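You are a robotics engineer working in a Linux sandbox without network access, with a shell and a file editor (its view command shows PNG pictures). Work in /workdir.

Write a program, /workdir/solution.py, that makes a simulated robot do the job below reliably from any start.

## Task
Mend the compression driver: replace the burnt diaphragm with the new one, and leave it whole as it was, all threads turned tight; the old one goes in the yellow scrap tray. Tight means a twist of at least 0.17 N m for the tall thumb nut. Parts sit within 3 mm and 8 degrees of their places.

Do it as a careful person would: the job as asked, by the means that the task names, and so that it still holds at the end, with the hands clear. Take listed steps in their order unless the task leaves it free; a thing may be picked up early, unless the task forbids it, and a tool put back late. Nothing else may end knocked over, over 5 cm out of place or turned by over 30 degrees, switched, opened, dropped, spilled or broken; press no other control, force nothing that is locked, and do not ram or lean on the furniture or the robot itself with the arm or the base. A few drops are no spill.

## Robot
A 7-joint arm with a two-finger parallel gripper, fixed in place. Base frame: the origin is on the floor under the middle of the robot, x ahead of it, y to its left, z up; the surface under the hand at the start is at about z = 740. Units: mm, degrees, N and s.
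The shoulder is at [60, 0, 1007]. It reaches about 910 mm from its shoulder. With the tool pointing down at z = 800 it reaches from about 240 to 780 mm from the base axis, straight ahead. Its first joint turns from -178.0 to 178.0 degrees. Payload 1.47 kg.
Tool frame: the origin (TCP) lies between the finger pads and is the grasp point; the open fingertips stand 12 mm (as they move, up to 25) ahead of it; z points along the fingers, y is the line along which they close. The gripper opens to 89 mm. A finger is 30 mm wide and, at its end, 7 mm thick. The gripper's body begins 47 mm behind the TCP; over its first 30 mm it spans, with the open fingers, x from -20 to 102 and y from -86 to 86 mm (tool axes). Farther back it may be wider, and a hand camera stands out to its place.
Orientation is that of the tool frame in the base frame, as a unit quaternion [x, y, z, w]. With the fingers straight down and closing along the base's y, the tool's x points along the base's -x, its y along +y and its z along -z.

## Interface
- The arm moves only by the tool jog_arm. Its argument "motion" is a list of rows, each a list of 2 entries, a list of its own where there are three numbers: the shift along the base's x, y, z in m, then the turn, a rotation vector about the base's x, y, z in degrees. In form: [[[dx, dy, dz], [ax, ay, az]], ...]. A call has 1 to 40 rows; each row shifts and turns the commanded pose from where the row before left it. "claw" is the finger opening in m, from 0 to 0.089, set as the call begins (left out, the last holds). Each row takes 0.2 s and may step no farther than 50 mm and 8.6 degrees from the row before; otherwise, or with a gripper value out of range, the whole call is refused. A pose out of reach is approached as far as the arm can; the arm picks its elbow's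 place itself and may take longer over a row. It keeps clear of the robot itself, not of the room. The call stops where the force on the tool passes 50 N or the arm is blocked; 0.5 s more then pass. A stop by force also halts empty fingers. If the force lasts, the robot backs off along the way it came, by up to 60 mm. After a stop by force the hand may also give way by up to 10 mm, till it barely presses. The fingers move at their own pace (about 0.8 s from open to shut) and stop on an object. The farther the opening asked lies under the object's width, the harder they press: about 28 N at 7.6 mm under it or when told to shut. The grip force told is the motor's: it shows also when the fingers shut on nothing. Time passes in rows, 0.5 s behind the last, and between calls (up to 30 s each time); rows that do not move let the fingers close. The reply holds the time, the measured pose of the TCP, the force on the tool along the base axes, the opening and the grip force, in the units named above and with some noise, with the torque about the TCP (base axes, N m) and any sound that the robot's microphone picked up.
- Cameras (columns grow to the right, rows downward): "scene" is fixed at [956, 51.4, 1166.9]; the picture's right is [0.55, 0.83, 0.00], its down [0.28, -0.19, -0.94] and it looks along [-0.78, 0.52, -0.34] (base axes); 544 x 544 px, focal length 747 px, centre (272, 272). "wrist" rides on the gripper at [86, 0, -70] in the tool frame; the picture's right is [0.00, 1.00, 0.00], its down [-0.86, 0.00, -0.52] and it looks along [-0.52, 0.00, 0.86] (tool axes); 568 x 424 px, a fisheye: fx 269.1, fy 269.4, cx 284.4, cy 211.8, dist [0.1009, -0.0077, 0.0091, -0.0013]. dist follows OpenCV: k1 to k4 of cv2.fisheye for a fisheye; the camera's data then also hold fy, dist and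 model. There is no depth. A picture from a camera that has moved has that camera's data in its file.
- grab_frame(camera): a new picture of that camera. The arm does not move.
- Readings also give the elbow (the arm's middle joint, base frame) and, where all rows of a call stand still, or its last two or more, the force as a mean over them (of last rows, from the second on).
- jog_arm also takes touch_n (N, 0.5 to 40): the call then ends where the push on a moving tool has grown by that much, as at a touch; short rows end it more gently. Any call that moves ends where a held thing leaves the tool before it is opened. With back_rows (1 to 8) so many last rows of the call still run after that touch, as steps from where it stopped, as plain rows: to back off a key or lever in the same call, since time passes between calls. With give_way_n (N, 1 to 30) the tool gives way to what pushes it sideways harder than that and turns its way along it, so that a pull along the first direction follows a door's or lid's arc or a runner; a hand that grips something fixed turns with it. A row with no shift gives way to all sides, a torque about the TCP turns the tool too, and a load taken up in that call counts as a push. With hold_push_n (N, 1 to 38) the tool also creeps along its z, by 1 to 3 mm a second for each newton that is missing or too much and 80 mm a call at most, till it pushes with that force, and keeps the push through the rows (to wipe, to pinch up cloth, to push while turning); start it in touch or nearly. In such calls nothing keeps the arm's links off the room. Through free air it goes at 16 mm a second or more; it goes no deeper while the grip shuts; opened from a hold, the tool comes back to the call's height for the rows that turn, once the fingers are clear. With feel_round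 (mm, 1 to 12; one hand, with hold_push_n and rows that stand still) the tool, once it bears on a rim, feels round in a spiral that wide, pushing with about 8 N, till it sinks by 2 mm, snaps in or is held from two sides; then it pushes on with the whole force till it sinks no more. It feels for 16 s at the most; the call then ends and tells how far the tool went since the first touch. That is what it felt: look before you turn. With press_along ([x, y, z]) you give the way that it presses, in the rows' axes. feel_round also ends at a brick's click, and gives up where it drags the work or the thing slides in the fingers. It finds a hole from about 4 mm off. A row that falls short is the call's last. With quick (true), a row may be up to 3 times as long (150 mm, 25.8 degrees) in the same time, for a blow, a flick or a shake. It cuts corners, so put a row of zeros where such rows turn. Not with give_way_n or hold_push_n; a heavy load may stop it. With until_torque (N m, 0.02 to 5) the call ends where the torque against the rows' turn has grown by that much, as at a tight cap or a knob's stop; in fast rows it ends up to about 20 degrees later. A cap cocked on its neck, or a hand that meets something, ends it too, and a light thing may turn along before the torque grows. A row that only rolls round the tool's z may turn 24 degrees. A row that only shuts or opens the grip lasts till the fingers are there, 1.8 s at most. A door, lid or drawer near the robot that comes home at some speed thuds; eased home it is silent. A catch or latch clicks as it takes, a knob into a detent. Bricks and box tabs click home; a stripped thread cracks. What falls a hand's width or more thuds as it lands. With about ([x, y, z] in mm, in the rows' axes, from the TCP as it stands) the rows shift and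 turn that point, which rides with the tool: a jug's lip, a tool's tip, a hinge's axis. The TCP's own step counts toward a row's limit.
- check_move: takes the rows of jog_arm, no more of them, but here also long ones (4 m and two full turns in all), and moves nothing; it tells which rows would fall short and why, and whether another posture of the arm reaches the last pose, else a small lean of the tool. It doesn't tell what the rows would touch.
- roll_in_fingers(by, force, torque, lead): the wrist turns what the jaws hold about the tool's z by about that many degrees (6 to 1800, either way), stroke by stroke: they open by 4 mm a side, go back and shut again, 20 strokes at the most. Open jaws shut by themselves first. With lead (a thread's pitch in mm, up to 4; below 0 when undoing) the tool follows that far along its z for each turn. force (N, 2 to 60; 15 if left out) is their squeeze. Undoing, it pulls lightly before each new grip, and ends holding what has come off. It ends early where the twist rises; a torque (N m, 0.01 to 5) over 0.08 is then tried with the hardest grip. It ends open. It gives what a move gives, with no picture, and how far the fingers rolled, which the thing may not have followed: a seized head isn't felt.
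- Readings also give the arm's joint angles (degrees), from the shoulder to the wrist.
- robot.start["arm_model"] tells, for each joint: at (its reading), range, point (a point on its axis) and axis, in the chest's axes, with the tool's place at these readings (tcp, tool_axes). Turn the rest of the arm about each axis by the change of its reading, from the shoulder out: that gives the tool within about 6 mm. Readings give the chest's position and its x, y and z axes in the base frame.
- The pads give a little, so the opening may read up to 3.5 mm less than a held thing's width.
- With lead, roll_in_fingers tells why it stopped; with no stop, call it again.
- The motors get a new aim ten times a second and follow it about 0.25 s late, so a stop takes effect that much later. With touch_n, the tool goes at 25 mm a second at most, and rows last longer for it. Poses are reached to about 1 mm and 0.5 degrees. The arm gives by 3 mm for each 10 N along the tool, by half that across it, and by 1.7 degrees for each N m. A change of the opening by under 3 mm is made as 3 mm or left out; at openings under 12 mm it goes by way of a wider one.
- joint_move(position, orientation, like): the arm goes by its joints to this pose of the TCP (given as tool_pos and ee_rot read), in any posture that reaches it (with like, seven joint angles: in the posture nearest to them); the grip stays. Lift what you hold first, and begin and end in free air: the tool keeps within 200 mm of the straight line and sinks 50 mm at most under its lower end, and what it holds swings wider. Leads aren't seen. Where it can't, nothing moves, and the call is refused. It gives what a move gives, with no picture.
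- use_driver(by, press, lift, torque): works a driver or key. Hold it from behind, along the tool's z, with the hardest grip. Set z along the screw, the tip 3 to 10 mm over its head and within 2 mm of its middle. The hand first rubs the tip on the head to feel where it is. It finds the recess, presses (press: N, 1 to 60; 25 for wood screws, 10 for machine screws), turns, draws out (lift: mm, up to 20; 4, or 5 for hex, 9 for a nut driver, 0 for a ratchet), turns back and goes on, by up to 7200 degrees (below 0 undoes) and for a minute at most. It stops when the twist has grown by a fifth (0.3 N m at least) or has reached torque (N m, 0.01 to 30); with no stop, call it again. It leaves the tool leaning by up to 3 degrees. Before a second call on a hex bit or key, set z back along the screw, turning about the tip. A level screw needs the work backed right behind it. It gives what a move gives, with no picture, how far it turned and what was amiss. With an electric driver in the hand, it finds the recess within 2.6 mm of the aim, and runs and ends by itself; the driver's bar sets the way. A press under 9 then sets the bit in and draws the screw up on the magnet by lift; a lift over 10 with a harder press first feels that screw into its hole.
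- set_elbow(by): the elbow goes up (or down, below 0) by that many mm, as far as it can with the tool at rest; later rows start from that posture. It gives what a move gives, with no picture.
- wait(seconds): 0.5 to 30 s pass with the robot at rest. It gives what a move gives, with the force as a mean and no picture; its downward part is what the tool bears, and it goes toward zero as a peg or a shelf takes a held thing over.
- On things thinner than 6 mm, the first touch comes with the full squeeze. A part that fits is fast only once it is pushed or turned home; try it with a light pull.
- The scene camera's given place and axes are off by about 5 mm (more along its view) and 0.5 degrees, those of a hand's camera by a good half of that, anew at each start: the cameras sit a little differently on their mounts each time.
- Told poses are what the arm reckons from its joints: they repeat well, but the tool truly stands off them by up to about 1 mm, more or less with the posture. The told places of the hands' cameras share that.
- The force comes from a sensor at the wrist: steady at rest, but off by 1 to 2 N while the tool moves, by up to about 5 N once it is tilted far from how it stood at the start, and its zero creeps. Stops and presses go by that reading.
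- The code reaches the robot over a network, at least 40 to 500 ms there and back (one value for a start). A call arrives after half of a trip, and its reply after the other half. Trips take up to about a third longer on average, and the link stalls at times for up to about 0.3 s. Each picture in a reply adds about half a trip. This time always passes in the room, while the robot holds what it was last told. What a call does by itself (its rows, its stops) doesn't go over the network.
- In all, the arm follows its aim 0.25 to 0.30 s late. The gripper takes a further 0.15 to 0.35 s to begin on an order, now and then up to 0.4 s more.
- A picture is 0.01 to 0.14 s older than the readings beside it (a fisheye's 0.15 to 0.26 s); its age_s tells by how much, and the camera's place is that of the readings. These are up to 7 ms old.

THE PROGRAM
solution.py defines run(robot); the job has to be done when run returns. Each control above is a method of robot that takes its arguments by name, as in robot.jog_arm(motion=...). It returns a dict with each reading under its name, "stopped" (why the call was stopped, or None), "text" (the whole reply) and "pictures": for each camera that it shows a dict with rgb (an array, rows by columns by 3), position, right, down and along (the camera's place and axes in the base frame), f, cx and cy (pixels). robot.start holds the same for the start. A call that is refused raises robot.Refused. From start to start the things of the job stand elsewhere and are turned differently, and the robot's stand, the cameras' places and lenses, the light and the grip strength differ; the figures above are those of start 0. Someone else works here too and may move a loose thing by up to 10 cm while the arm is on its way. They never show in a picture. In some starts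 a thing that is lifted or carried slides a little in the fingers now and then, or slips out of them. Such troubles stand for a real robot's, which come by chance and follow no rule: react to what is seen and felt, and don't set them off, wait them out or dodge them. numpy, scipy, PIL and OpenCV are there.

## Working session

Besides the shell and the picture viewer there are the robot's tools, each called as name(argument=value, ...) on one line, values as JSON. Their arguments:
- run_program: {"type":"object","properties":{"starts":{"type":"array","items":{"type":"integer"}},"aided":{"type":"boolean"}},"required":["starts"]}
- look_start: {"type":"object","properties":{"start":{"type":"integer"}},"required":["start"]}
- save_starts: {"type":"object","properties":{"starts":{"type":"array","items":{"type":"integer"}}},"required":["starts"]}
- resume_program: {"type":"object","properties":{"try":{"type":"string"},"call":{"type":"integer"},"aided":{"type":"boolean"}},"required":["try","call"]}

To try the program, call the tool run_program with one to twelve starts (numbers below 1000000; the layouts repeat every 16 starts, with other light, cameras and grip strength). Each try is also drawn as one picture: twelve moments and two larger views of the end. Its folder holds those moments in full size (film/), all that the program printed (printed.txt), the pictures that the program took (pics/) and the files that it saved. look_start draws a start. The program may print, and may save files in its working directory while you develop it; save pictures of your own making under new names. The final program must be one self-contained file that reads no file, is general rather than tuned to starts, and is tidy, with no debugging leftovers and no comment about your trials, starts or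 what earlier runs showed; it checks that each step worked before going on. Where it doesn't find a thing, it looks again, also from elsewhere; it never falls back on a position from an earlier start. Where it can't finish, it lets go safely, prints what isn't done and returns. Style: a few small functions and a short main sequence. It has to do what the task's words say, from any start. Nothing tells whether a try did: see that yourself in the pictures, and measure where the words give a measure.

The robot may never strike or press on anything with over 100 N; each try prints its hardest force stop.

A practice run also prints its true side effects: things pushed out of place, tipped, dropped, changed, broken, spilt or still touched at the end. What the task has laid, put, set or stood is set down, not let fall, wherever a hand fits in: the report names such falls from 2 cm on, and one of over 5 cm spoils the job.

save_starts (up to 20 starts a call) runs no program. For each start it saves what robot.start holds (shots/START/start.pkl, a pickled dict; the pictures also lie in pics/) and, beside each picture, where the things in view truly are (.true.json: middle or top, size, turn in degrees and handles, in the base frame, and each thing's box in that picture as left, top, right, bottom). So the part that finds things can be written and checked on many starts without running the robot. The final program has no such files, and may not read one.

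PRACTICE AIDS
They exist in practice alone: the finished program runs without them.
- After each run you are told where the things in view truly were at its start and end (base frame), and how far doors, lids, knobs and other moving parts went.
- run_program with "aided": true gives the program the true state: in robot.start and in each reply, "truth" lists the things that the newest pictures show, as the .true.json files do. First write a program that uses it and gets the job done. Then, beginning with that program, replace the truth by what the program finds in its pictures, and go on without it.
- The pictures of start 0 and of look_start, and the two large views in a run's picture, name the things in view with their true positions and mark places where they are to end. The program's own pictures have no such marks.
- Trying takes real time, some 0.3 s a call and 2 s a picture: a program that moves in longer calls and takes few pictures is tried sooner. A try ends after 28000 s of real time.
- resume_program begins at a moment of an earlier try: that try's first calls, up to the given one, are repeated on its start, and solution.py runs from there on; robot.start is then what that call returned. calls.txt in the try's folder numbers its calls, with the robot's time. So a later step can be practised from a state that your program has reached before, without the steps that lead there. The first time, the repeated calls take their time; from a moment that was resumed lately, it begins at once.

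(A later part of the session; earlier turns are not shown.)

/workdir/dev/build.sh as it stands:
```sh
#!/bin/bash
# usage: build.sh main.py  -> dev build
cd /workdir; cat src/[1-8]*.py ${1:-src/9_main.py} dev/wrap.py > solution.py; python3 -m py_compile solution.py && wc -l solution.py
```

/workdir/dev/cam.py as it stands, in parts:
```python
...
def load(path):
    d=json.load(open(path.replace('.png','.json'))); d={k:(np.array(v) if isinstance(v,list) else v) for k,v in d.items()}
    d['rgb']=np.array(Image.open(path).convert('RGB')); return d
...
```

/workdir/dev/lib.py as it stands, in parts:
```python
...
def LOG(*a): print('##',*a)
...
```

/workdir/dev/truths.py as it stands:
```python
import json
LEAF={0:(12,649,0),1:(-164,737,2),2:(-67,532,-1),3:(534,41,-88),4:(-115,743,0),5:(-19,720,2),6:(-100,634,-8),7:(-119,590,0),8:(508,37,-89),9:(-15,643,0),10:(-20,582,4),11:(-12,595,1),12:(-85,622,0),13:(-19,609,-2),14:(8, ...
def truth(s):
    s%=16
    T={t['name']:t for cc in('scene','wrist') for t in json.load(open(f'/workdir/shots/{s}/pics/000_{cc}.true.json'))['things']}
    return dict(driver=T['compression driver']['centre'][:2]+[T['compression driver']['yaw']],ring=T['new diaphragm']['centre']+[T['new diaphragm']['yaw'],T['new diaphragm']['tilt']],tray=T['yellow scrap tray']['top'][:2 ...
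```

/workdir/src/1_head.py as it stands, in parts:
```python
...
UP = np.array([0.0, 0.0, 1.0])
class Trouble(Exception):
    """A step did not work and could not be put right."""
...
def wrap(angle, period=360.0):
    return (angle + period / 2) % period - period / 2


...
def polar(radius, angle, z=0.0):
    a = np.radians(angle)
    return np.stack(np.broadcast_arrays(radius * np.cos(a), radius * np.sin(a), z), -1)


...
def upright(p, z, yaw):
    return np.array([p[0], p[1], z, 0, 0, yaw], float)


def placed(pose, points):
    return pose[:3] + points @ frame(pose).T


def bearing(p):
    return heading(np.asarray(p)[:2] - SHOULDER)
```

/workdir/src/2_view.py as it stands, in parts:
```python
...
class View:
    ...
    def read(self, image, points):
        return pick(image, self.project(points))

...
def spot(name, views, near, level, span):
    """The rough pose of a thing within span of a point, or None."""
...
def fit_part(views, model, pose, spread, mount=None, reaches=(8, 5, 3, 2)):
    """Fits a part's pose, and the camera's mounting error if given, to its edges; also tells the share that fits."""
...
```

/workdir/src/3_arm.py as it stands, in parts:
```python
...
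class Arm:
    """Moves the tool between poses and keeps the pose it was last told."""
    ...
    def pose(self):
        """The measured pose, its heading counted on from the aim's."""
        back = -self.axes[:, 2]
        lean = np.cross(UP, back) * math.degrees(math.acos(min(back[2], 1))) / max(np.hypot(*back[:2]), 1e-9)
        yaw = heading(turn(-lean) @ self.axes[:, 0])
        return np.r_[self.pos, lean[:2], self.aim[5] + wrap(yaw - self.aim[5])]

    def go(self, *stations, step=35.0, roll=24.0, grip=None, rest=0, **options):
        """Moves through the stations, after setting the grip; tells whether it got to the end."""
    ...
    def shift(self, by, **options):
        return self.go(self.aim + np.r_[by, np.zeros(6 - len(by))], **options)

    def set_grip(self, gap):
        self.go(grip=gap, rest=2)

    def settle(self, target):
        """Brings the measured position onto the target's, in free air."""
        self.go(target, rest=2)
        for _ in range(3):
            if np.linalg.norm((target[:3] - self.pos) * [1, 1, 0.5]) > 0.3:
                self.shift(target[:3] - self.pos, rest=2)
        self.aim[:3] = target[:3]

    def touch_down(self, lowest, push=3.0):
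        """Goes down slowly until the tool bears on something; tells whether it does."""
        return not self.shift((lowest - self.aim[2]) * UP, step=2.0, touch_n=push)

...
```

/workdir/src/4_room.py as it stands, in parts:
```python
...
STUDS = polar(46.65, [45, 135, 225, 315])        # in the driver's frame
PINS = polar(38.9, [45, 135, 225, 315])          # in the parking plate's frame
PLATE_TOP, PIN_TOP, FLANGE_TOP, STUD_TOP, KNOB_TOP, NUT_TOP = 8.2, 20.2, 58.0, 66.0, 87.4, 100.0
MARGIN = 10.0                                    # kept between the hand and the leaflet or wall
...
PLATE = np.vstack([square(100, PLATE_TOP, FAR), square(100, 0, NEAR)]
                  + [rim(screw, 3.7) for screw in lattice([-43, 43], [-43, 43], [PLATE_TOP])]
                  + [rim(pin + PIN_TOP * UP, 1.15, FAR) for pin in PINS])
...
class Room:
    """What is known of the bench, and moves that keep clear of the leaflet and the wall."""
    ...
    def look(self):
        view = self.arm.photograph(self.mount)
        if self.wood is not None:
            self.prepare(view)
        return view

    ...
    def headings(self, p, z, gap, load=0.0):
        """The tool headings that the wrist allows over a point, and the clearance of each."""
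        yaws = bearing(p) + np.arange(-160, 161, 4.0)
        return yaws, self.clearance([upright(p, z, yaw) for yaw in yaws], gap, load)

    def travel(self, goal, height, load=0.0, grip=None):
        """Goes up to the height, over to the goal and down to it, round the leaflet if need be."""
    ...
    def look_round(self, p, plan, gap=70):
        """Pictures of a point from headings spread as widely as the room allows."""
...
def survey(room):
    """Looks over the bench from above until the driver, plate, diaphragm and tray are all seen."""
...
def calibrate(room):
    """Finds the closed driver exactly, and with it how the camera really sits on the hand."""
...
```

run_program(starts=[51,52,53,56,58,60,49,62])

```text
start 51: the program ran to its end; ended at 18 s after 14 calls; force stops 0; side effects: none; picture: runs/011_start51/film.png
truly, at the start (base frame, mm): compression driver middle [315.0, -311.0, 773.0], turned -82.0 degrees; new diaphragm middle [381.0, 13.0, 754.0], turned -179.0 degrees; driver cover middle [315.0, -311.0, 809.0], turned -82.0 degrees; tall thumb nut middle [278.0, -283.0, 819.0], turned -82.0 degrees; tall thumb nut middle [288.0, -348.0, 819.0], turned -82.0 degrees; tall thumb nut middle [353.0, -339.0, 819.0], turned -82.0 degrees; tall thumb nut middle [343.0, -273.0, 819.0], turned -82.0 degrees; yellow scrap tray top [511.0, -261.0, 744.0], turned 176.0 degrees; brass thumb nut middle [210.0, -775.0, 747.0], turned 90.0 degrees; nylon clamp washer middle [285.0, -775.0, 744.0], turned 90.0 degrees; small copper coil middle [370.0, -775.0, 750.0], turned 90.0 degrees
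truly, at the end (base frame, mm): compression driver middle [315.0, -311.0, 773.0], turned -82.0 degrees; new diaphragm middle [381.0, 13.0, 754.0], turned -179.0 degrees; driver cover middle [315.0, -311.0, 809.0], turned -82.0 degrees; tall thumb nut middle [278.0, -283.0, 819.0], turned -82.0 degrees; tall thumb nut middle [288.0, -348.0, 819.0], turned -82.0 degrees; tall thumb nut middle [353.0, -339.0, 819.0], turned -82.0 degrees; tall thumb nut middle [343.0, -273.0, 819.0], turned -82.0 degrees; yellow scrap tray top [511.0, -261.0, 744.0], turned 176.0 degrees; scrap tray middle [511.0, -261.0, 754.0], turned 176.0 degrees; leaflet middle [534.0, 41.0, 873.0], turned -88.0 degrees

start 52: the program ran to its end; ended at 18 s after 14 calls; force stops 0; side effects: none; picture: runs/011_start52/film.png
truly, at the start (base frame, mm): compression driver middle [187.0, 662.0, 773.0], turned -7.0 degrees; new diaphragm middle [-13.0, 496.0, 754.0], turned 107.0 degrees; driver cover middle [187.0, 662.0, 809.0], turned -7.0 degrees; tall thumb nut middle [151.0, 634.0, 819.0], turned -7.0 degrees; tall thumb nut middle [216.0, 626.0, 819.0], turned -7.0 degrees; tall thumb nut middle [224.0, 691.0, 819.0], turned -7.0 degrees; tall thumb nut middle [159.0, 699.0, 819.0], turned -7.0 degrees; yellow scrap tray top [405.0, 572.0, 744.0], turned 0.0 degrees; electric cross screwdriver middle [-467.0, 449.0, 899.0], turned 0.0 degrees; way bar (green end pushed in: it drives in; red: o middle [-467.0, 444.0, 848.0], slid to 5.0 (shut -5.0, open 5.0)
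truly, at the end (base frame, mm): compression driver middle [187.0, 662.0, 773.0], turned -7.0 degrees; new diaphragm middle [-13.0, 496.0, 754.0], turned 107.0 degrees; driver cover middle [187.0, 662.0, 809.0], turned -7.0 degrees; tall thumb nut middle [151.0, 634.0, 819.0], turned -7.0 degrees; tall thumb nut middle [216.0, 626.0, 819.0], turned -7.0 degrees; tall thumb nut middle [224.0, 691.0, 819.0], turned -7.0 degrees; tall thumb nut middle [159.0, 699.0, 819.0], turned -7.0 degrees; yellow scrap tray top [405.0, 572.0, 744.0], turned 0.0 degrees
truly, parts that move: way bar (green end pushed in: it drives in; red: o slides from -5 (shut) to 5 (open) mm: 5 at the start, 5 to 5 on the way, 5 at the end; electric cross screwdriver shaft turns from 0 (shut) to 360 (open) degrees: -0 at the start, -0 to -0 on the way, -0 at the end

start 53: the program ran to its end; ended at 17 s after 14 calls; force stops 0; side effects: none; picture: runs/011_start53/film.png
truly, at the start (base frame, mm): compression driver middle [213.0, 492.0, 773.0], turned -8.0 degrees; new diaphragm middle [29.0, 507.0, 755.0], turned -130.0 degrees; driver cover middle [213.0, 492.0, 809.0], turned -8.0 degrees; tall thumb nut middle [176.0, 464.0, 819.0], turned -8.0 degrees; tall thumb nut middle [241.0, 455.0, 819.0], turned -8.0 degrees; tall thumb nut middle [251.0, 520.0, 819.0], turned -8.0 degrees; tall thumb nut middle [185.0, 529.0, 819.0], turned -8.0 degrees; yellow scrap tray top [340.0, 649.0, 744.0], turned 82.0 degrees
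truly, at the end (base frame, mm): compression driver middle [213.0, 492.0, 773.0], turned -8.0 degrees; new diaphragm middle [29.0, 507.0, 755.0], turned -130.0 degrees; driver cover middle [213.0, 492.0, 809.0], turned -8.0 degrees; tall thumb nut middle [176.0, 464.0, 819.0], turned -8.0 degrees; tall thumb nut middle [241.0, 455.0, 819.0], turned -8.0 degrees; tall thumb nut middle [251.0, 520.0, 819.0], turned -8.0 degrees; tall thumb nut middle [185.0, 529.0, 819.0], turned -8.0 degrees; yellow scrap tray top [340.0, 649.0, 744.0], turned 82.0 degrees

start 56: the program ran to its end; ended at 18 s after 14 calls; force stops 0; side effects: none; picture: runs/011_start56/film.png
truly, at the start (base frame, mm): compression driver middle [330.0, -279.0, 773.0], turned -80.0 degrees; new diaphragm middle [347.0, -19.0, 754.0], turned 133.0 degrees; driver cover middle [330.0, -279.0, 809.0], turned -80.0 degrees; tall thumb nut middle [292.0, -252.0, 819.0], turned -80.0 degrees; tall thumb nut middle [303.0, -317.0, 819.0], turned -80.0 degrees; tall thumb nut middle [368.0, -306.0, 819.0], turned -80.0 degrees; tall thumb nut middle [357.0, -241.0, 819.0], turned -80.0 degrees; yellow scrap tray top [372.0, -455.0, 744.0], turned -90.0 degrees; scrap tray middle [372.0, -455.0, 754.0], turned -90.0 degrees
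truly, at the end (base frame, mm): compression driver middle [330.0, -279.0, 773.0], turned -80.0 degrees; new diaphragm middle [347.0, -19.0, 754.0], turned 133.0 degrees; driver cover middle [330.0, -279.0, 809.0], turned -80.0 degrees; tall thumb nut middle [292.0, -252.0, 819.0], turned -80.0 degrees; tall thumb nut middle [303.0, -317.0, 819.0], turned -80.0 degrees; tall thumb nut middle [368.0, -306.0, 819.0], turned -80.0 degrees; tall thumb nut middle [357.0, -241.0, 819.0], turned -80.0 degrees; yellow scrap tray top [372.0, -455.0, 744.0], turned -90.0 degrees; leaflet middle [508.0, 37.0, 873.0], turned -89.0 degrees; scrap tray middle [372.0, -455.0, 754.0], turned -90.0 degrees

start 58: the program ran to its end; ended at 15 s after 14 calls; force stops 0; side effects: none; picture: runs/011_start58/film.png
truly, at the start (base frame, mm): compression driver middle [376.0, 569.0, 773.0], turned -11.0 degrees; new diaphragm middle [174.0, 297.0, 748.0], turned -142.0 degrees; driver cover middle [376.0, 569.0, 809.0], turned -11.0 degrees; tall thumb nut middle [337.0, 544.0, 819.0], turned -11.0 degrees; tall thumb nut middle [402.0, 531.0, 819.0], turned -11.0 degrees; tall thumb nut middle [415.0, 595.0, 819.0], turned -11.0 degrees; yellow scrap tray top [505.0, 422.0, 744.0], turned 0.0 degrees; leaflet middle [-20.0, 582.0, 873.0], turned 4.0 degrees
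truly, at the end (base frame, mm): compression driver middle [376.0, 569.0, 773.0], turned -11.0 degrees; new diaphragm middle [174.0, 297.0, 748.0], turned -142.0 degrees; driver cover middle [376.0, 569.0, 809.0], turned -11.0 degrees; tall thumb nut middle [337.0, 544.0, 819.0], turned -11.0 degrees; tall thumb nut middle [402.0, 531.0, 819.0], turned -11.0 degrees; tall thumb nut middle [415.0, 595.0, 819.0], turned -11.0 degrees; tall thumb nut middle [350.0, 608.0, 819.0], turned -11.0 degrees; yellow scrap tray top [505.0, 422.0, 744.0], turned 0.0 degrees; leaflet middle [-20.0, 582.0, 873.0], turned 4.0 degrees

start 60: the program ran to its end; ended at 14 s after 14 calls; force stops 0; side effects: none; picture: runs/011_start60/film.png
truly, at the start (base frame, mm): compression driver middle [233.0, 604.0, 773.0], turned 18.0 degrees; new diaphragm middle [124.0, 466.0, 748.0], turned 180.0 degrees; driver cover middle [233.0, 604.0, 809.0], turned 18.0 degrees; tall thumb nut middle [212.0, 563.0, 819.0], turned 18.0 degrees; tall thumb nut middle [275.0, 583.0, 819.0], turned 18.0 degrees; tall thumb nut middle [255.0, 646.0, 819.0], turned 18.0 degrees; tall thumb nut middle [192.0, 626.0, 819.0], turned 18.0 degrees; yellow scrap tray top [405.0, 472.0, 744.0], turned 0.0 degrees; leaflet middle [-85.0, 622.0, 873.0], turned 0.0 degrees; scrap tray middle [405.0, 472.0, 754.0], turned 0.0 degrees
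truly, at the end (base frame, mm): compression driver middle [233.0, 604.0, 773.0], turned 18.0 degrees; new diaphragm middle [124.0, 466.0, 748.0], turned 180.0 degrees; driver cover middle [233.0, 604.0, 809.0], turned 18.0 degrees; tall thumb nut middle [212.0, 563.0, 819.0], turned 18.0 degrees; tall thumb nut middle [275.0, 583.0, 819.0], turned 18.0 degrees; tall thumb nut middle [255.0, 646.0, 819.0], turned 18.0 degrees; tall thumb nut middle [192.0, 626.0, 819.0], turned 18.0 degrees; yellow scrap tray top [405.0, 472.0, 744.0], turned 0.0 degrees; leaflet middle [-85.0, 622.0, 873.0], turned 0.0 degrees

start 49: the program ran to its end; ended at 15 s after 14 calls; force stops 0; side effects: none; picture: runs/011_start49/film.png
truly, at the start (base frame, mm): compression driver middle [152.0, 519.0, 773.0], turned 53.0 degrees; new diaphragm middle [-74.0, 483.0, 748.0], turned 60.0 degrees; driver cover middle [152.0, 519.0, 809.0], turned 53.0 degrees; tall thumb nut middle [158.0, 473.0, 819.0], turned 53.0 degrees; tall thumb nut middle [198.0, 526.0, 819.0], turned 53.0 degrees; tall thumb nut middle [145.0, 565.0, 819.0], turned 53.0 degrees; tall thumb nut middle [105.0, 513.0, 819.0], turned 53.0 degrees; yellow scrap tray top [355.0, 572.0, 744.0], turned 0.0 degrees
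truly, at the end (base frame, mm): compression driver middle [152.0, 519.0, 773.0], turned 53.0 degrees; new diaphragm middle [-74.0, 483.0, 748.0], turned 60.0 degrees; driver cover middle [152.0, 519.0, 809.0], turned 53.0 degrees; tall thumb nut middle [158.0, 473.0, 819.0], turned 53.0 degrees; tall thumb nut middle [198.0, 526.0, 819.0], turned 53.0 degrees; tall thumb nut middle [145.0, 565.0, 819.0], turned 53.0 degrees; tall thumb nut middle [105.0, 513.0, 819.0], turned 53.0 degrees; yellow scrap tray top [355.0, 572.0, 744.0], turned 0.0 degrees; scrap tray middle [355.0, 572.0, 754.0], turned 0.0 degrees

start 62: the program ran to its end; ended at 17 s after 14 calls; force stops 0; side effects: none; picture: runs/011_start62/film.png
truly, at the start (base frame, mm): compression driver middle [318.0, 463.0, 773.0], turned -22.0 degrees; new diaphragm middle [58.0, 314.0, 748.0], turned 34.0 degrees; driver cover middle [318.0, 463.0, 809.0], turned -22.0 degrees; tall thumb nut middle [275.0, 444.0, 819.0], turned -22.0 degrees; tall thumb nut middle [336.0, 420.0, 819.0], turned -22.0 degrees; tall thumb nut middle [360.0, 481.0, 819.0], turned -22.0 degrees; tall thumb nut middle [299.0, 506.0, 819.0], turned -22.0 degrees; yellow scrap tray top [505.0, 422.0, 744.0], turned 0.0 degrees; scrap tray middle [505.0, 422.0, 754.0], turned 0.0 degrees
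truly, at the end (base frame, mm): compression driver middle [318.0, 463.0, 773.0], turned -22.0 degrees; new diaphragm middle [58.0, 314.0, 748.0], turned 34.0 degrees; driver cover middle [318.0, 463.0, 809.0], turned -22.0 degrees; tall thumb nut middle [275.0, 444.0, 819.0], turned -22.0 degrees; tall thumb nut middle [336.0, 420.0, 819.0], turned -22.0 degrees; tall thumb nut middle [360.0, 481.0, 819.0], turned -22.0 degrees; tall thumb nut middle [299.0, 506.0, 819.0], turned -22.0 degrees; yellow scrap tray top [505.0, 422.0, 744.0], turned 0.0 degrees; leaflet middle [8.0, 557.0, 873.0], turned 1.0 degrees
```

```bash
cd /workdir && cat > dev/t5.py <<'E'
exec(open('/workdir/dev/lib.py').read())
for d in sorted(glob.glob('/workdir/runs/%s_*'%sys.argv[1])):
    s=int(d.split('start')[1]); t=truth(s)
    mount,level,places,leaf,wall,wood=pickle.load(open(d+'/room.pkl','rb'))
    L=np.array(t['leaf'],float); foot=L[:2]-polar(96.5,L[2]+90)[:2]
    print(s%16,'drv',places['driver'][:2]-t['driver'][:2],'ring',places['diaphragm'][:2]-t['ring'][:2],'tray',places['tray'][:2]-t['tray'][:2],wrap(places['tray'][5]-t['tray'][2],180),'leaf',leaf[:2]-foot,round(leaf[5]-L[2],1),'wall',wall[0][:2],round(wall[1]), 'plate',places['plate'][[0,1,5]])
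E
python3 dev/t5.py 011
cat > src/5_nuts.py <<'E'


# ---------------------------------------------------------------- thumb nuts

NUT_LENGTH, NUT_GRIP, PITCH = 42.0, 13.0, 0.8     # NUT_GRIP: the TCP's height over the head
NUT_OPEN, NUT_SHUT = 34.0, 17.0


def sweep(room, p, z):
    """The widest span of headings over which the hand can turn a nut."""
    yaws, clear = room.headings(p, z, NUT_OPEN)
    for margin in (2 * MARGIN, MARGIN, MARGIN / 2):
        ends = np.flatnonzero(np.diff(np.r_[0, (clear > margin) & (abs(yaws - bearing(p)) < 145), 0])).reshape(-1, 2)
        if len(ends) and np.ptp(ends, axis=1).max() > margin * 2.5:
            first, last = ends[np.ptp(ends, axis=1).argmax()]
            return yaws[first], yaws[last - 1]
    raise Trouble("the hand has no room to turn a nut")


def unscrew(room, stud):
    """Turns a nut off its stud and lifts it clear."""
    arm, z = room.arm, room.level + NUT_TOP + NUT_GRIP
    low, high = sweep(room, stud, z)
    room.travel(upright(stud, z + 22, low), z + 30, grip=NUT_OPEN + 4)
    room.look()
    arm.settle(arm.aim)
    if not arm.go(upright(stud, z, low), step=4, touch_n=6):
        raise Trouble("the fingers did not fit round a nut")
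    for turned in np.arange(high - low, 4000, high - low):
        z = room.level + NUT_TOP + NUT_GRIP + PITCH * min(turned - (high - low) / 2, 2200) / 360
        arm.go(upright(stud, arm.aim[2], high), grip=NUT_SHUT)
        if turned > 1700:
            arm.go(upright(stud, z + 2.5, high), rest=3)
            if arm.force[2] > -2.5 and arm.shift(12 * UP, step=3, touch_n=6):
                return
        arm.go(upright(stud, z, high), upright(stud, z, low), grip=NUT_OPEN)
    raise Trouble("a nut did not come off")


def seat(arm, z, width):
    """Lowers a held part on to its pins until the TCP is at z, feeling round if it stops short."""
    arm.touch_down(z - 2.5)
    if arm.pos[2] > z + 1.5:
        arm.go(rest=4, hold_push_n=6, feel_round=width)
        arm.aim = arm.pose()
    return arm.pos[2] < z + 1.5


def clear_heading(room, p, z, gap, wanted, load=0.0):
    """The heading nearest to the wanted one at which the hand has room over a point."""
    yaws, clear = room.headings(p, z, gap, load)
    return yaws[np.argmax(np.minimum(clear, 2.5 * MARGIN) - abs(yaws - wanted) / 40 - abs(yaws - bearing(p)) / 80)]


def park(room, pin, off=0):
    arm, z = room.arm, room.level + PLATE_TOP + NUT_LENGTH + NUT_GRIP
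    yaw = clear_heading(room, pin, z, NUT_OPEN, arm.aim[5])
    room.travel(upright(pin + [off, 0, 0], z + 17, yaw), room.level + NUT_TOP + NUT_LENGTH + NUT_GRIP + 12)
    arm.settle(arm.aim)
    room.look()
    LOG("seat", seat(arm, z, 4), arm.pos[2] - z)
    arm.set_grip(NUT_OPEN + 2)
    arm.shift(25 * UP)
    room.look()
E
cat > dev/e9.py <<'E'

def run(robot):
    arm=Arm(robot); room=Room(arm)
    survey(room); LOG(room.places, room.leaflet, room.wall)
    pickle.dump((room.mount,room.level,room.places,room.leaflet,room.wall,room.wood),open("room.pkl","wb"))
    calibrate(room)
    pl=room.places["plate"]
    V=room.look_round(pl[:3]+8*UP,[(60,30),(70,50),(60,30)])
    pl=spot("plate",V,pl,room.level,30); pl,sh=fit_part(V,PLATE,pl,[5,5,.3,.01,.01,5]); LOG("plate",pl,sh); room.places["plate"]=pl
    pickle.dump((room.mount,room.level,room.places,room.leaflet,room.wall,room.wood),open("room.pkl","wb"))
    drv=room.places["driver"]
    for k,(stud,pin) in enumerate(zip(placed(drv,STUDS),placed(pl,PINS))):
        unscrew(room,stud); park(room,pin,[0,0,1.5,3][k])
    V=room.look_round(drv[:3]+70*UP,[(60,30),(70,60),(60,30)])
    yaw=clear_heading(room,drv,room.level+100,50,arm.aim[5])
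    yaw=drv[5]+90*round((yaw-drv[5])/90)
    room.travel(upright(drv,room.level+130,yaw),room.level+145,grip=50); arm.settle(arm.aim)
    arm.go(upright(drv,room.level+73.1+25.5,yaw),step=4,touch_n=6)
    arm.set_grip(26); room.look()
    arm.shift(12*UP,step=2,touch_n=20); arm.shift(40*UP); room.look()
    arm.go(np.r_[arm.aim[:2]+polar(130,room.leaflet[5]-120)[:2],arm.aim[2:]]); room.look()
E
dev/build.sh dev/e9.py
```

```text
1 drv [ 1.1 -5. ] ring [-0.9 -1. ] tray [2.1 2. ] 0.0 leaf [-0.27  4.45] 0.2 wall [0. 1.] 850 plate [-174.9  530.     0. ]
3 drv [6.08 4.28] ring [0.08 4.28] tray [-1.92 -1.72] -2.0 leaf [0.54 0.49] 0.5 wall [ 1. -0.] 647 plate [333.08  77.28   0.  ]
4 drv [-4.74 -8.01] ring [-0.74  1.99] tray [ 1.26 -2.01] 0.0 leaf [2.65 0.93] -0.2 wall [0.01 1.  ] 845 plate [-121.74  529.99    0.  ]
5 drv [ 0.91 -4.83] ring [0.91 0.17] tray [-2.09 -5.83] 2.0 leaf [0.7  0.05] -0.2 wall [0.01 1.  ] 839 plate [-70.09 531.17  85.  ]
8 drv [1.67 2.79] ring [-3.33 -1.21] tray [-0.33 -1.21] 0.0 leaf [-3.58 -2.22] 1.5 wall [ 1.   -0.05] 667 plate [331.67  71.79   0.  ]
10 drv [-7.75 -7.45] ring [2.25 0.55] tray [-0.75 -0.45] 0.0 leaf [-0.53  2.33] -0.6 wall [0. 1.] 696 plate [-23.75 381.55   0.  ]
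12 drv [-3.89 -4.62] ring [1.11 1.38] tray [ 4.11 -0.62] 0.0 leaf [1.09 2.57] 1.2 wall [-0.  1.] 746 plate [-122.89  431.38    0.  ]
14 drv [-6.75 -8.21] ring [1.25 0.79] tray [2.25 0.79] 0.0 leaf [1.24 1.96] -1.2 wall [0. 1.] 695 plate [-24.75 382.79   0.  ]
675 solution.py
```

run_program(starts=[0,10,2,13], aided=true)

```text
start 0: the program ran to its end; ended at 567 s after 249 calls; force stops 0; side effects: none; picture: runs/012_start0/film.png
truly, at the start (base frame, mm): compression driver middle [332.0, 519.0, 773.0], turned -48.0 degrees; new diaphragm middle [144.0, 495.0, 748.0], turned 69.0 degrees; driver cover middle [332.0, 519.0, 809.0], turned -48.0 degrees; tall thumb nut middle [285.0, 521.0, 819.0], turned -48.0 degrees; tall thumb nut middle [329.0, 472.0, 819.0], turned -48.0 degrees; tall thumb nut middle [378.0, 516.0, 819.0], turned -48.0 degrees; tall thumb nut middle [334.0, 566.0, 819.0], turned -48.0 degrees; yellow scrap tray top [505.0, 472.0, 744.0], turned 0.0 degrees; scrap tray middle [505.0, 472.0, 754.0], turned 0.0 degrees; leaflet middle [12.0, 649.0, 873.0], turned 0.0 degrees
truly, at the end (base frame, mm): compression driver middle [331.0, 519.0, 773.0], turned -48.0 degrees; new diaphragm middle [144.0, 495.0, 748.0], turned 69.0 degrees; driver cover middle [332.0, 519.0, 809.0], turned -48.0 degrees; tall thumb nut middle [-53.0, 460.0, 769.0], turned 93.0 degrees; tall thumb nut middle [-52.0, 404.0, 769.0], turned 93.0 degrees; tall thumb nut middle [2.0, 404.0, 769.0], turned 95.0 degrees; tall thumb nut middle [2.0, 459.0, 769.0], turned 101.0 degrees; yellow scrap tray top [505.0, 472.0, 744.0], turned 0.0 degrees; scrap tray middle [505.0, 472.0, 754.0], turned 0.0 degrees; leaflet middle [12.0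, 649.0, 873.0], turned 0.0 degrees
truly, parts that move: way bar (green end pushed in: it drives in; red: o slides from -5 (shut) to 5 (open) mm: 5 at the start, 5 to 5 on the way, 5 at the end; electric cross screwdriver shaft turns from 0 (shut) to 360 (open) degrees: -0 at the start, -0 to -0 on the way, -0 at the end

start 10: the program ran to its end; ended at 603 s after 268 calls; force stops 0; side effects: hf cover is still touched; picture: runs/012_start10/film.png
truly, at the start (base frame, mm): compression driver middle [376.0, 569.0, 773.0], turned -11.0 degrees; new diaphragm middle [174.0, 297.0, 748.0], turned -142.0 degrees; driver cover middle [376.0, 569.0, 809.0], turned -11.0 degrees; tall thumb nut middle [337.0, 544.0, 819.0], turned -11.0 degrees; tall thumb nut middle [402.0, 531.0, 819.0], turned -11.0 degrees; tall thumb nut middle [415.0, 595.0, 819.0], turned -11.0 degrees; tall thumb nut middle [350.0, 608.0, 819.0], turned -11.0 degrees; yellow scrap tray top [505.0, 422.0, 744.0], turned 0.0 degrees; scrap tray middle [505.0, 422.0, 754.0], turned 0.0 degrees
truly, at the end (base frame, mm): compression driver middle [376.0, 569.0, 773.0], turned -11.0 degrees; new diaphragm middle [174.0, 297.0, 748.0], turned -142.0 degrees; driver cover middle [319.0, 452.0, 860.0], turned -11.0 degrees; tall thumb nut middle [-52.0, 409.0, 769.0], turned 133.0 degrees; tall thumb nut middle [-51.0, 354.0, 769.0], turned 128.0 degrees; tall thumb nut middle [3.0, 354.0, 769.0], turned 5.0 degrees; tall thumb nut middle [3.0, 410.0, 769.0], turned 37.0 degrees; burnt diaphragm middle [376.0, 569.0, 798.0], turned -11.0 degrees; scrap tray middle [505.0, 422.0, 754.0], turned 0.0 degrees; leaflet middle [-20.0, 582.0, 873.0], turned 4.0 degrees

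start 2: the program ran to its end; ended at 600 s after 227 calls; force stops 0; side effects: hf cover is still touched; picture: runs/012_start2/film.png
truly, at the start (base frame, mm): compression driver middle [298.0, 506.0, 773.0], turned -17.0 degrees; new diaphragm middle [148.0, 299.0, 748.0], turned 24.0 degrees; driver cover middle [298.0, 506.0, 809.0], turned -17.0 degrees; tall thumb nut middle [257.0, 484.0, 819.0], turned -17.0 degrees; tall thumb nut middle [320.0, 465.0, 819.0], turned -17.0 degrees; tall thumb nut middle [339.0, 528.0, 819.0], turned -17.0 degrees; tall thumb nut middle [276.0, 547.0, 819.0], turned -17.0 degrees; yellow scrap tray top [455.0, 422.0, 744.0], turned 0.0 degrees; leaflet middle [-67.0, 532.0, 873.0], turned -1.0 degrees
truly, at the end (base frame, mm): compression driver middle [298.0, 505.0, 773.0], turned -17.0 degrees; new diaphragm middle [148.0, 299.0, 748.0], turned 24.0 degrees; driver cover middle [232.0, 394.0, 860.0], turned -17.0 degrees; tall thumb nut middle [-103.0, 401.0, 769.0], turned -134.0 degrees; tall thumb nut middle [-101.0, 346.0, 769.0], turned 125.0 degrees; tall thumb nut middle [-44.0, 346.0, 769.0], turned 125.0 degrees; tall thumb nut middle [-47.0, 400.0, 769.0], turned 95.0 degrees; burnt diaphragm middle [298.0, 505.0, 798.0], turned -17.0 degrees; yellow scrap tray top [455.0, 422.0, 744.0], turned 0.0 degrees; scrap tray middle [455.0, 422.0, 754.0], turned 0.0 degrees; leaflet middle [-67.0, 532.0, 873.0], turned -1.0 degrees

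start 13: the program ran to its end; ended at 621 s after 221 calls; force stops 0; side effects: hf cover is still touched; picture: runs/012_start13/film.png
truly, at the start (base frame, mm): compression driver middle [191.0, 402.0, 773.0], turned 47.0 degrees; new diaphragm middle [314.0, 578.0, 748.0], turned -3.0 degrees; driver cover middle [191.0, 402.0, 809.0], turned 47.0 degrees; tall thumb nut middle [193.0, 355.0, 819.0], turned 47.0 degrees; tall thumb nut middle [238.0, 404.0, 819.0], turned 47.0 degrees; tall thumb nut middle [190.0, 449.0, 819.0], turned 47.0 degrees; tall thumb nut middle [145.0, 400.0, 819.0], turned 47.0 degrees; yellow scrap tray top [455.0, 472.0, 744.0], turned 0.0 degrees; scrap tray middle [455.0, 472.0, 754.0], turned 0.0 degrees
truly, at the end (base frame, mm): compression driver middle [191.0, 402.0, 773.0], turned 47.0 degrees; new diaphragm middle [314.0, 578.0, 748.0], turned -3.0 degrees; driver cover middle [122.0, 292.0, 861.0], turned 47.0 degrees; tall thumb nut middle [-102.0, 404.0, 769.0], turned -171.0 degrees; tall thumb nut middle [-48.0, 405.0, 769.0], turned -167.0 degrees; tall thumb nut middle [-48.0, 460.0, 769.0], turned -172.0 degrees; tall thumb nut middle [-102.0, 460.0, 769.0], turned -168.0 degrees; burnt diaphragm middle [191.0, 402.0, 798.0], turned 47.0 degrees; leaflet middle [-19.0, 609.0, 873.0], turned -2.0 degrees; scrap tray middle [455.0, 472.0, 754.0], turned 0.0 degrees
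```

```bash
cd /workdir; grep -v picture runs/012_start0/log.txt | sed -n '28,62p' | cut -c1-230; echo ...; tail -32 runs/012_start0/log.txt | cut -c1-330
```

```text
39 52.1 jog_ [0.0, 0.0, 0.0] 0  -> [271.6, 327.6, 1069.7] -77.7 F [-0.12, 0.23, -0.42] M [-0.08, 0.0, 0.0] g 88.8 0.0 j 6.6 133.1  
## {'driver': array([323.12, 517.37, 740.  ,   0.  ,   0.  ,   0.  ]), 'plate': array([-24.88, 433.37, 740.  ,   0.  ,   0.  ,   0.  ]), 'diaphragm': array([143.12, 493.37, 740.  ,   0.  ,   0.  ,   0.  ]), 'tray': array([505.44, 
41 60.6 jog_ [40.5, 206.6, -185.0] 21 {'claw': 0.07} -> [312.6, 534.8, 884.7] -57.1 F [-0.2, 0.5, -0.4] M [-0.1, -0.04, 0.0] g 69.9 0.1 j 8.9 125.0  
42 61.6 jog_ [0.0, 0.0, 0.0] 0  -> [312.2, 534.5, 884.9] -57.0 F [0.24, -0.01, 0.19] M [0.0, 0.04, 0.01] g 69.9 0.0 j 8.9 125.0  
44 64.7 jog_ [-62.7, -48.1, 10.0] 80  -> [249.6, 486.3, 894.7] 22.8 F [0.0, -0.1, 0.0] M [0.01, 0.0, 0.0] g 69.9 0.0 j 22.8 51.1  
45 65.8 jog_ [0.0, 0.0, 0.0] 0  -> [249.8, 486.4, 894.6] 22.8 F [-0.08, -0.26, -0.08] M [0.04, 0.01, -0.01] g 69.9 0.1 j 22.8 51.2  
47 68.9 jog_ [74.7, 26.4, 45.0] 80  -> [324.7, 512.8, 939.9] 102.9 F [-0.7, 0.1, 0.0] M [-0.01, -0.1, 0.0] g 69.9 0.1 j 31.5 -31.3  
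48 69.9 jog_ [0.0, 0.0, 0.0] 0  -> [324.5, 512.8, 940.1] 102.8 F [-0.21, 0.36, -0.33] M [-0.05, -0.01, 0.01] g 69.9 0.0 j 31.4 -31.1  
50 73.2 jog_ [18.8, 5.9, -55.0] 80  -> [343.6, 518.4, 884.6] -177.0 F [0.4, 0.1, -0.1] M [-0.04, 0.06, 0.02] g 69.9 0.0 j 42.5 -105.8  
51 74.2 jog_ [0.0, 0.0, 0.0] 0  -> [343.5, 518.5, 885.0] -177.1 F [0.19, 0.02, -0.12] M [-0.01, 0.02, 0.0] g 69.9 0.1 j 42.5 -105.7  
## calib [330.12 519.37 740.     0.     0.    39.  ] [331.02 519.08 740.2   -0.    -0.    42.12  -2.5   -0.72  -0.    -0.02   0.31  -0.42] 0.8
53 79.5 jog_ [-12.1, 0.7, -4.8] 39 {'claw': 0.0} -> [331.4, 518.3, 879.7] -137.7 F [0.3, 0.0, -0.6] M [0.01, 0.03, 0.0] g 0.0 22.5 j 49.7 -140.7  
54 80.8 jog_ [0.0, 0.0, -18.0] 0  -> [331.0, 518.8, 861.8] -137.8 F [0.18, 0.3, -0.28] M [0.0, 0.04, 0.0] g 0.0 23.0 j 48.7 -139.9  
55 82.0 jog_ [0.0, 0.3, 0.4] 0  -> [331.2, 518.9, 862.5] -137.8 F [-0.04, 0.18, -0.13] M [-0.03, -0.03, 0.0] g 0.0 22.5 j 48.8 -139.9  
56 84.2 jog_ [0.0, 0.0, -22.6] 0 {'touch_n': 3.0} -> [331.5, 519.3, 851.7] -137.7 F [0.0, -0.7, 0.6] M [0.02, 0.02, 0.01] g 0.0 22.9 j 48.1 -139.5 stopped in row 8: the force on the tool changed by as much as was aske 
## level 740.0 [-2.5  -0.72  0.2  -0.02  0.31 -0.42]
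57 85.0 jog_ [0.0, 0.0, 35.0] 0  -> [331.3, 518.0, 886.1] -137.8 F [0.0, -0.4, 0.3] M [0.05, 0.0, -0.01] g 0.0 22.8 j 50.0 -140.9  
58 89.7 jog_ [-333.3, -66.0, -78.7] -1 {'claw': 0.07} -> [-2.2, 452.9, 807.0] -138.9 F [-0.1, 0.2, 0.1] M [-0.04, -0.02, 0.0] g 69.7 0.1 j 57.6 -101.3  
59 90.7 jog_ [0.0, 0.0, 0.0] 0  -> [-1.9, 452.9, 807.5] -139.0 F [-0.21, 0.25, 0.01] M [-0.03, -0.05, 0.0] g 69.7 0.0 j 57.7 -101.3  
61 95.9 jog_ [-13.0, -68.8, 10.0] -120  -> [-14.4, 384.3, 817.7] 101.0 F [-0.3, 0.1, -0.4] M [0.0, -0.05, 0.0] g 69.7 0.1 j 65.0 1.3  
62 96.9 jog_ [0.0, 0.0, 0.0] 0  -> [-14.0, 384.4, 817.7] 101.0 F [-0.03, 0.14, -0.04] M [-0.02, -0.02, 0.0] g 69.7 0.1 j 65.0 1.2  
64 102.7 jog_ [-38.0, 58.8, -10.0] -120  -> [-53.3, 443.4, 807.5] -19.1 F [-0.1, 0.3, -0.2] M [-0.05, -0.01, 0.0] g 69.7 0.0 j 38.1 135.0  
65 103.7 jog_ [0.0, 0.0, 0.0] 0  -> [-53.2, 443.4, 808.0] -19.1 F [0.03, 0.35, -0.1] M [-0.04, 0.02, 0.0] g 69.7 0.0 j 38.1 134.9  
## plate [-25.23 431.87 740.41  -0.    -0.     0.18] 0.85
67 110.9 jog_ [386.6, 122.6, 67.0] -61 {'claw': 0.038} -> [334.0, 565.7, 874.1] -79.8 F [-0.2, -0.2, 0.2] M [0.01, -0.03, 0.0] g 37.5 0.1 j 16.3 150.1  
68 112.0 jog_ [0.0, 0.0, 0.0] 0  -> [333.7, 565.7, 874.6] -79.7 F [-0.25, -0.03, 0.27] M [-0.01, -0.04, 0.0] g 37.5 0.1 j 16.3 150.1  
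70 113.2 jog_ [0.0, 0.0, 0.0] 0  -> [333.7, 565.7, 874.6] -79.7 F [-0.23, -0.01, 0.24] M [-0.01, -0.04, 0.0] g 37.5 0.2 j 16.3 150.1  
71 114.5 jog_ [-0.3, -0.0, 0.4] 0  -> [333.8, 565.7, 874.6] -79.7 F [-0.25, -0.01, 0.28] M [0.02, -0.05, 0.0] g 37.5 0.1 j 16.3 150.1  
72 115.8 jog_ [-0.4, -0.0, 0.4] 0  -> [332.8, 566.4, 875.5] -79.7 F [0.11, -0.18, -0.2] M [-0.01, 0.03, 0.0] g 37.5 0.1 j 16.3 150.1  
73 117.0 jog_ [0.6, -0.7, -0.5] 0  -> [333.5, 565.6, 874.4] -79.7 F [0.31, 0.35, -0.17] M [-0.06, 0.06, 0.0] g 37.5 0.0 j 16.3 150.1  
74 118.8 jog_ [0.0, 0.0, -22.0] 0 {'touch_n': 6} -> [333.3, 565.1, 852.0] -79.7 F [0.1, 0.0, 0.0] M [-0.02, 0.01, 0.0] g 37.5 0.1 j 15.8 150.3  
75 123.3 jog_ [0.0, 0.0, 0.0] 288 {'claw': 0.017} -> [333.7, 565.4, 853.3] -151.8 F [1.5, 2.1, 0.8] M [-0.06, 0.01, -0.02] g 24.8 27.8 j 63.0 -117.8  
76 127.7 jog_ [0.0, 0.0, 0.3] -288 {'claw': 0.034} -> [333.5, 564.9, 853.1] -80.2 F [-0.4, 0.3, -0.1] M [-0.05, -0.06, 0.01] g 34.0 0.0 j 15.5 150.5  
77 132.1 jog_ [0.0, 0.0, 0.0] 288 {'claw': 0.017} -> [333.7, 565.4, 853.9] -151.9 F [1.5, 3.0, 0.4] M [-0.11, -0.04, -0.03] g 24.4 27.0 j 63.0 -117.7  
78 136.3 jog_ [0.0, 0.0, 0.6] -288 {'claw': 0.034} -> [332.9, 565.4, 853.1] -80.0 F [0.0, 0.0, -0.2] M [0.01, 0.02, 0.01] g 33.6 0.1 j 15.6 150.7  
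...
219 519.6 jog_ [0.0, 0.0, -19.5] 0 {'touch_n': 3.0} -> [6.3, 405.2, 813.2] -157.7 F [-0.2, -0.2, 0.7] M [0.03, -0.04, -0.02] g 24.4 24.8 j 83.7 -68.7 stopped in row 6: the force on the tool changed by as much as was aske 
220 525.6 jog_ [0.0, 0.0, 0.0] 0 {'hold_push_n': 6, 'feel_round': 4} -> [2.1, 403.6, 801.6] -157.7 F [0.26, -0.65, 4.73] M [0.01, 0.03, -0.01] g 24.4 24.0 j 81.0 -67.1 stopped in row 4: it sank and bears again, or is held from two sides;  ['the tool went since the first touch: [-3.9, -1.6, -11.5]']
## seat True -1.6
221 527.7 jog_ [0.0, 0.0, 0.0] 0 {'claw': 0.036} -> [2.2, 403.6, 801.6] -157.7 F [0.13, -0.23, 0.42] M [0.03, 0.02, -0.01] g 35.6 0.0 j 81.0 -67.1  
222 528.7 jog_ [0.0, 0.0, 25.0] 0  -> [2.0, 403.7, 827.0] -157.7 F [-0.7, -0.1, 0.6] M [0.02, -0.08, -0.01] g 35.6 0.1 j 87.6 -69.1  
223 529.7 jog_ [0.0, 0.0, 0.0] 0  -> [2.2, 403.9, 826.8] -157.7 F [-0.16, -0.2, 0.19] M [0.03, -0.03, -0.01] g 35.6 0.2 j 87.4 -69.1  
224 picture [('compres', [331.0, 519.0, 773.0], -48.0, 0), ('new dia', [144.0, 495.0, 748.0], 69.0, 0), ('driver ', [331.0, 519.0, 809.0], -48.0, 0), ('tall th', [-53.0, 460.0, 769.0], 93.0, 0), ('tall th', [-52.0, 404.0, 769.0], 93.0, 0), ('tall th', [2.0, 404.0, 769.0], 95.0, 0), ('tall th', [2.0, 459.0, 769.0], 101.0, 0)]
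225 534.6 jog_ [358.9, 116.8, 43.4] -20 {'claw': 0.07} -> [361.3, 520.9, 870.2] -177.3 F [-0.4, -0.2, 0.1] M [0.03, -0.05, -0.02] g 70.4 0.1 j 67.3 -94.8  
226 535.7 jog_ [0.0, 0.0, 0.0] 0  -> [361.0, 520.7, 869.7] -177.3 F [0.08, -0.09, 0.09] M [0.03, -0.02, -0.01] g 70.4 0.1 j 67.3 -94.8  
227 picture [('compres', [331.0, 519.0, 773.0], -48.0, 0), ('new dia', [144.0, 495.0, 748.0], 69.0, 0), ('driver ', [331.0, 519.0, 809.0], -48.0, 0), ('tall th', [-53.0, 460.0, 769.0], 93.0, 0), ('tall th', [-52.0, 404.0, 769.0], 93.0, 0), ('tall th', [2.0, 404.0, 769.0], 95.0, 0), ('tall th', [2.0, 459.0, 769.0], 101.0, 0)]
228 540.2 jog_ [-57.7, -54.5, 10.0] -120  -> [303.9, 466.4, 879.7] 62.4 F [-0.5, -0.3, 0.5] M [0.06, -0.08, -0.01] g 70.4 0.0 j 56.3 18.5  
229 541.2 jog_ [0.0, 0.0, 0.0] 0  -> [303.6, 466.5, 879.7] 62.5 F [-0.11, -0.48, 0.18] M [0.07, -0.01, -0.01] g 70.4 0.0 j 56.4 18.4  
230 picture [('compres', [331.0, 519.0, 773.0], -48.0, 0), ('new dia', [144.0, 495.0, 748.0], 69.0, 0), ('driver ', [331.0, 519.0, 809.0], -48.0, 0), ('tall th', [-53.0, 460.0, 769.0], 93.0, 0), ('tall th', [-52.0, 404.0, 769.0], 93.0, 0), ('tall th', [2.0, 404.0, 769.0], 95.0, 0), ('tall th', [2.0, 459.0, 769.0], 101.0, 0)]
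231 545.9 jog_ [11.7, 78.5, -10.0] -120  -> [314.3, 544.5, 869.9] -57.5 F [0.3, -0.3, 0.2] M [0.04, 0.04, -0.01] g 70.4 0.0 j 28.7 133.4  
232 547.0 jog_ [0.0, 0.0, 0.0] 0  -> [314.1, 544.6, 870.0] -57.5 F [0.09, -0.39, 0.24] M [0.07, 0.0, -0.01] g 70.4 0.1 j 28.7 133.4  
233 picture [('compres', [331.0, 519.0, 773.0], -48.0, 0), ('new dia', [144.0, 495.0, 748.0], 69.0, 0), ('driver ', [331.0, 519.0, 809.0], -48.0, 0), ('tall th', [-53.0, 460.0, 769.0], 93.0, 0), ('tall th', [-52.0, 404.0, 769.0], 93.0, 0), ('tall th', [2.0, 404.0, 769.0], 95.0, 0), ('tall th', [2.0, 459.0, 769.0], 101.0, 0)]
234 549.6 jog_ [16.1, -25.3, 0.0] 10 {'claw': 0.05} -> [330.7, 519.8, 870.5] -47.9 F [-0.6, -0.5, 0.7] M [0.08, -0.09, -0.01] g 49.7 0.1 j 32.3 122.5  
235 550.7 jog_ [0.0, 0.0, 0.0] 0  -> [330.8, 519.6, 870.2] -47.9 F [-0.44, -0.5, 0.59] M [0.06, -0.06, -0.01] g 49.7 0.1 j 32.3 122.5  
236 551.9 jog_ [0.2, -0.5, -0.2] 0  -> [330.5, 518.5, 869.3] -47.9 F [-0.25, -0.37, 0.65] M [0.05, -0.04, -0.01] g 49.7 0.1 j 32.3 122.5  
237 553.2 jog_ [0.5, 0.6, 0.7] 0  -> [331.0, 519.4, 870.2] -47.9 F [-0.14, -0.69, 0.59] M [0.13, -0.01, -0.01] g 49.7 0.1 j 32.3 122.5  
238 554.4 jog_ [0.0, -0.3, -0.2] 0  -> [331.0, 519.4, 870.3] -47.9 F [-0.09, -0.73, 0.58] M [0.12, -0.02, -0.01] g 49.7 0.1 j 32.3 122.5  
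239 556.7 jog_ [0.0, 0.0, -31.4] 0 {'touch_n': 6} -> [331.7, 518.7, 838.9] -47.9 F [-0.1, -0.4, 0.5] M [0.07, -0.02, -0.01] g 49.7 0.1 j 30.8 123.3  
240 558.7 jog_ [0.0, 0.0, 0.0] 0 {'claw': 0.026} -> [331.7, 518.8, 839.2] -47.9 F [-0.18, -0.56, 0.73] M [0.03, -0.04, -0.03] g 36.1 27.0 j 30.9 123.3  
241 559.8 jog_ [0.0, 0.0, 0.0] 0  -> [331.7, 518.8, 839.2] -47.9 F [-0.12, -0.35, 0.69] M [0.23, 0.02, -0.03] g 36.1 27.6 j 30.9 123.3  
242 picture [('compres', [331.0, 519.0, 773.0], -48.0, 0), ('new dia', [144.0, 495.0, 748.0], 69.0, 0), ('driver ', [331.0, 519.0, 809.0], -48.0, 0), ('tall th', [-53.0, 460.0, 769.0], 93.0, 0), ('tall th', [-52.0, 404.0, 769.0], 93.0, 0), ('tall th', [2.0, 404.0, 769.0], 95.0, 0), ('tall th', [2.0, 459.0, 769.0], 101.0, 0)]
243 561.8 jog_ [0.0, 0.0, 12.0] 0 {'touch_n': 20} -> [331.4, 519.5, 852.4] -48.0 F [-0.2, -0.8, 2.5] M [0.08, -0.08, -0.02] g 25.5 0.1 j 31.2 122.9 stopped in row 6: the held thing left the tool; the commanded pose is  
244 562.9 jog_ [0.0, 0.0, 40.0] 0  -> [330.9, 519.4, 892.3] -47.9 F [0.0, -0.4, -0.3] M [0.05, 0.0, -0.01] g 25.5 0.1 j 32.1 121.5  
245 563.9 jog_ [0.0, 0.0, 0.0] 0  -> [331.2, 519.6, 892.2] -47.9 F [-0.04, 0.07, 0.15] M [-0.02, -0.03, -0.01] g 25.5 0.1 j 32.1 121.5  
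246 picture [('compres', [331.0, 519.0, 773.0], -48.0, 0), ('new dia', [144.0, 495.0, 748.0], 69.0, 0), ('driver ', [332.0, 519.0, 809.0], -48.0, 0), ('tall th', [-53.0, 460.0, 769.0], 93.0, 0), ('tall th', [-52.0, 404.0, 769.0], 93.0, 0), ('tall th', [2.0, 404.0, 769.0], 95.0, 0), ('tall th', [2.0, 459.0, 769.0], 101.0, 0)]
247 565.7 jog_ [-65.0, -112.6, 0.0] 0  -> [266.8, 407.1, 891.7] -48.0 F [-0.1, -0.5, 0.4] M [0.07, -0.02, -0.02] g 25.5 0.0 j 36.5 113.3  
248 566.8 jog_ [0.0, 0.0, 0.0] 0  -> [266.9, 407.2, 891.7] -47.9 F [-0.13, -0.36, 0.34] M [0.07, -0.02, -0.01] g 25.5 0.1 j 36.5 113.3  
249 picture [('compres', [331.0, 519.0, 773.0], -48.0, 0), ('new dia', [144.0, 495.0, 748.0], 69.0, 0), ('driver ', [332.0, 519.0, 809.0], -48.0, 0), ('tall th', [-53.0, 460.0, 769.0], 93.0, 0), ('tall th', [-52.0, 404.0, 769.0], 93.0, 0), ('tall th', [2.0, 404.0, 769.0], 95.0, 0), ('tall th', [2.0, 459.0, 769.0], 101.0, 0)]
```

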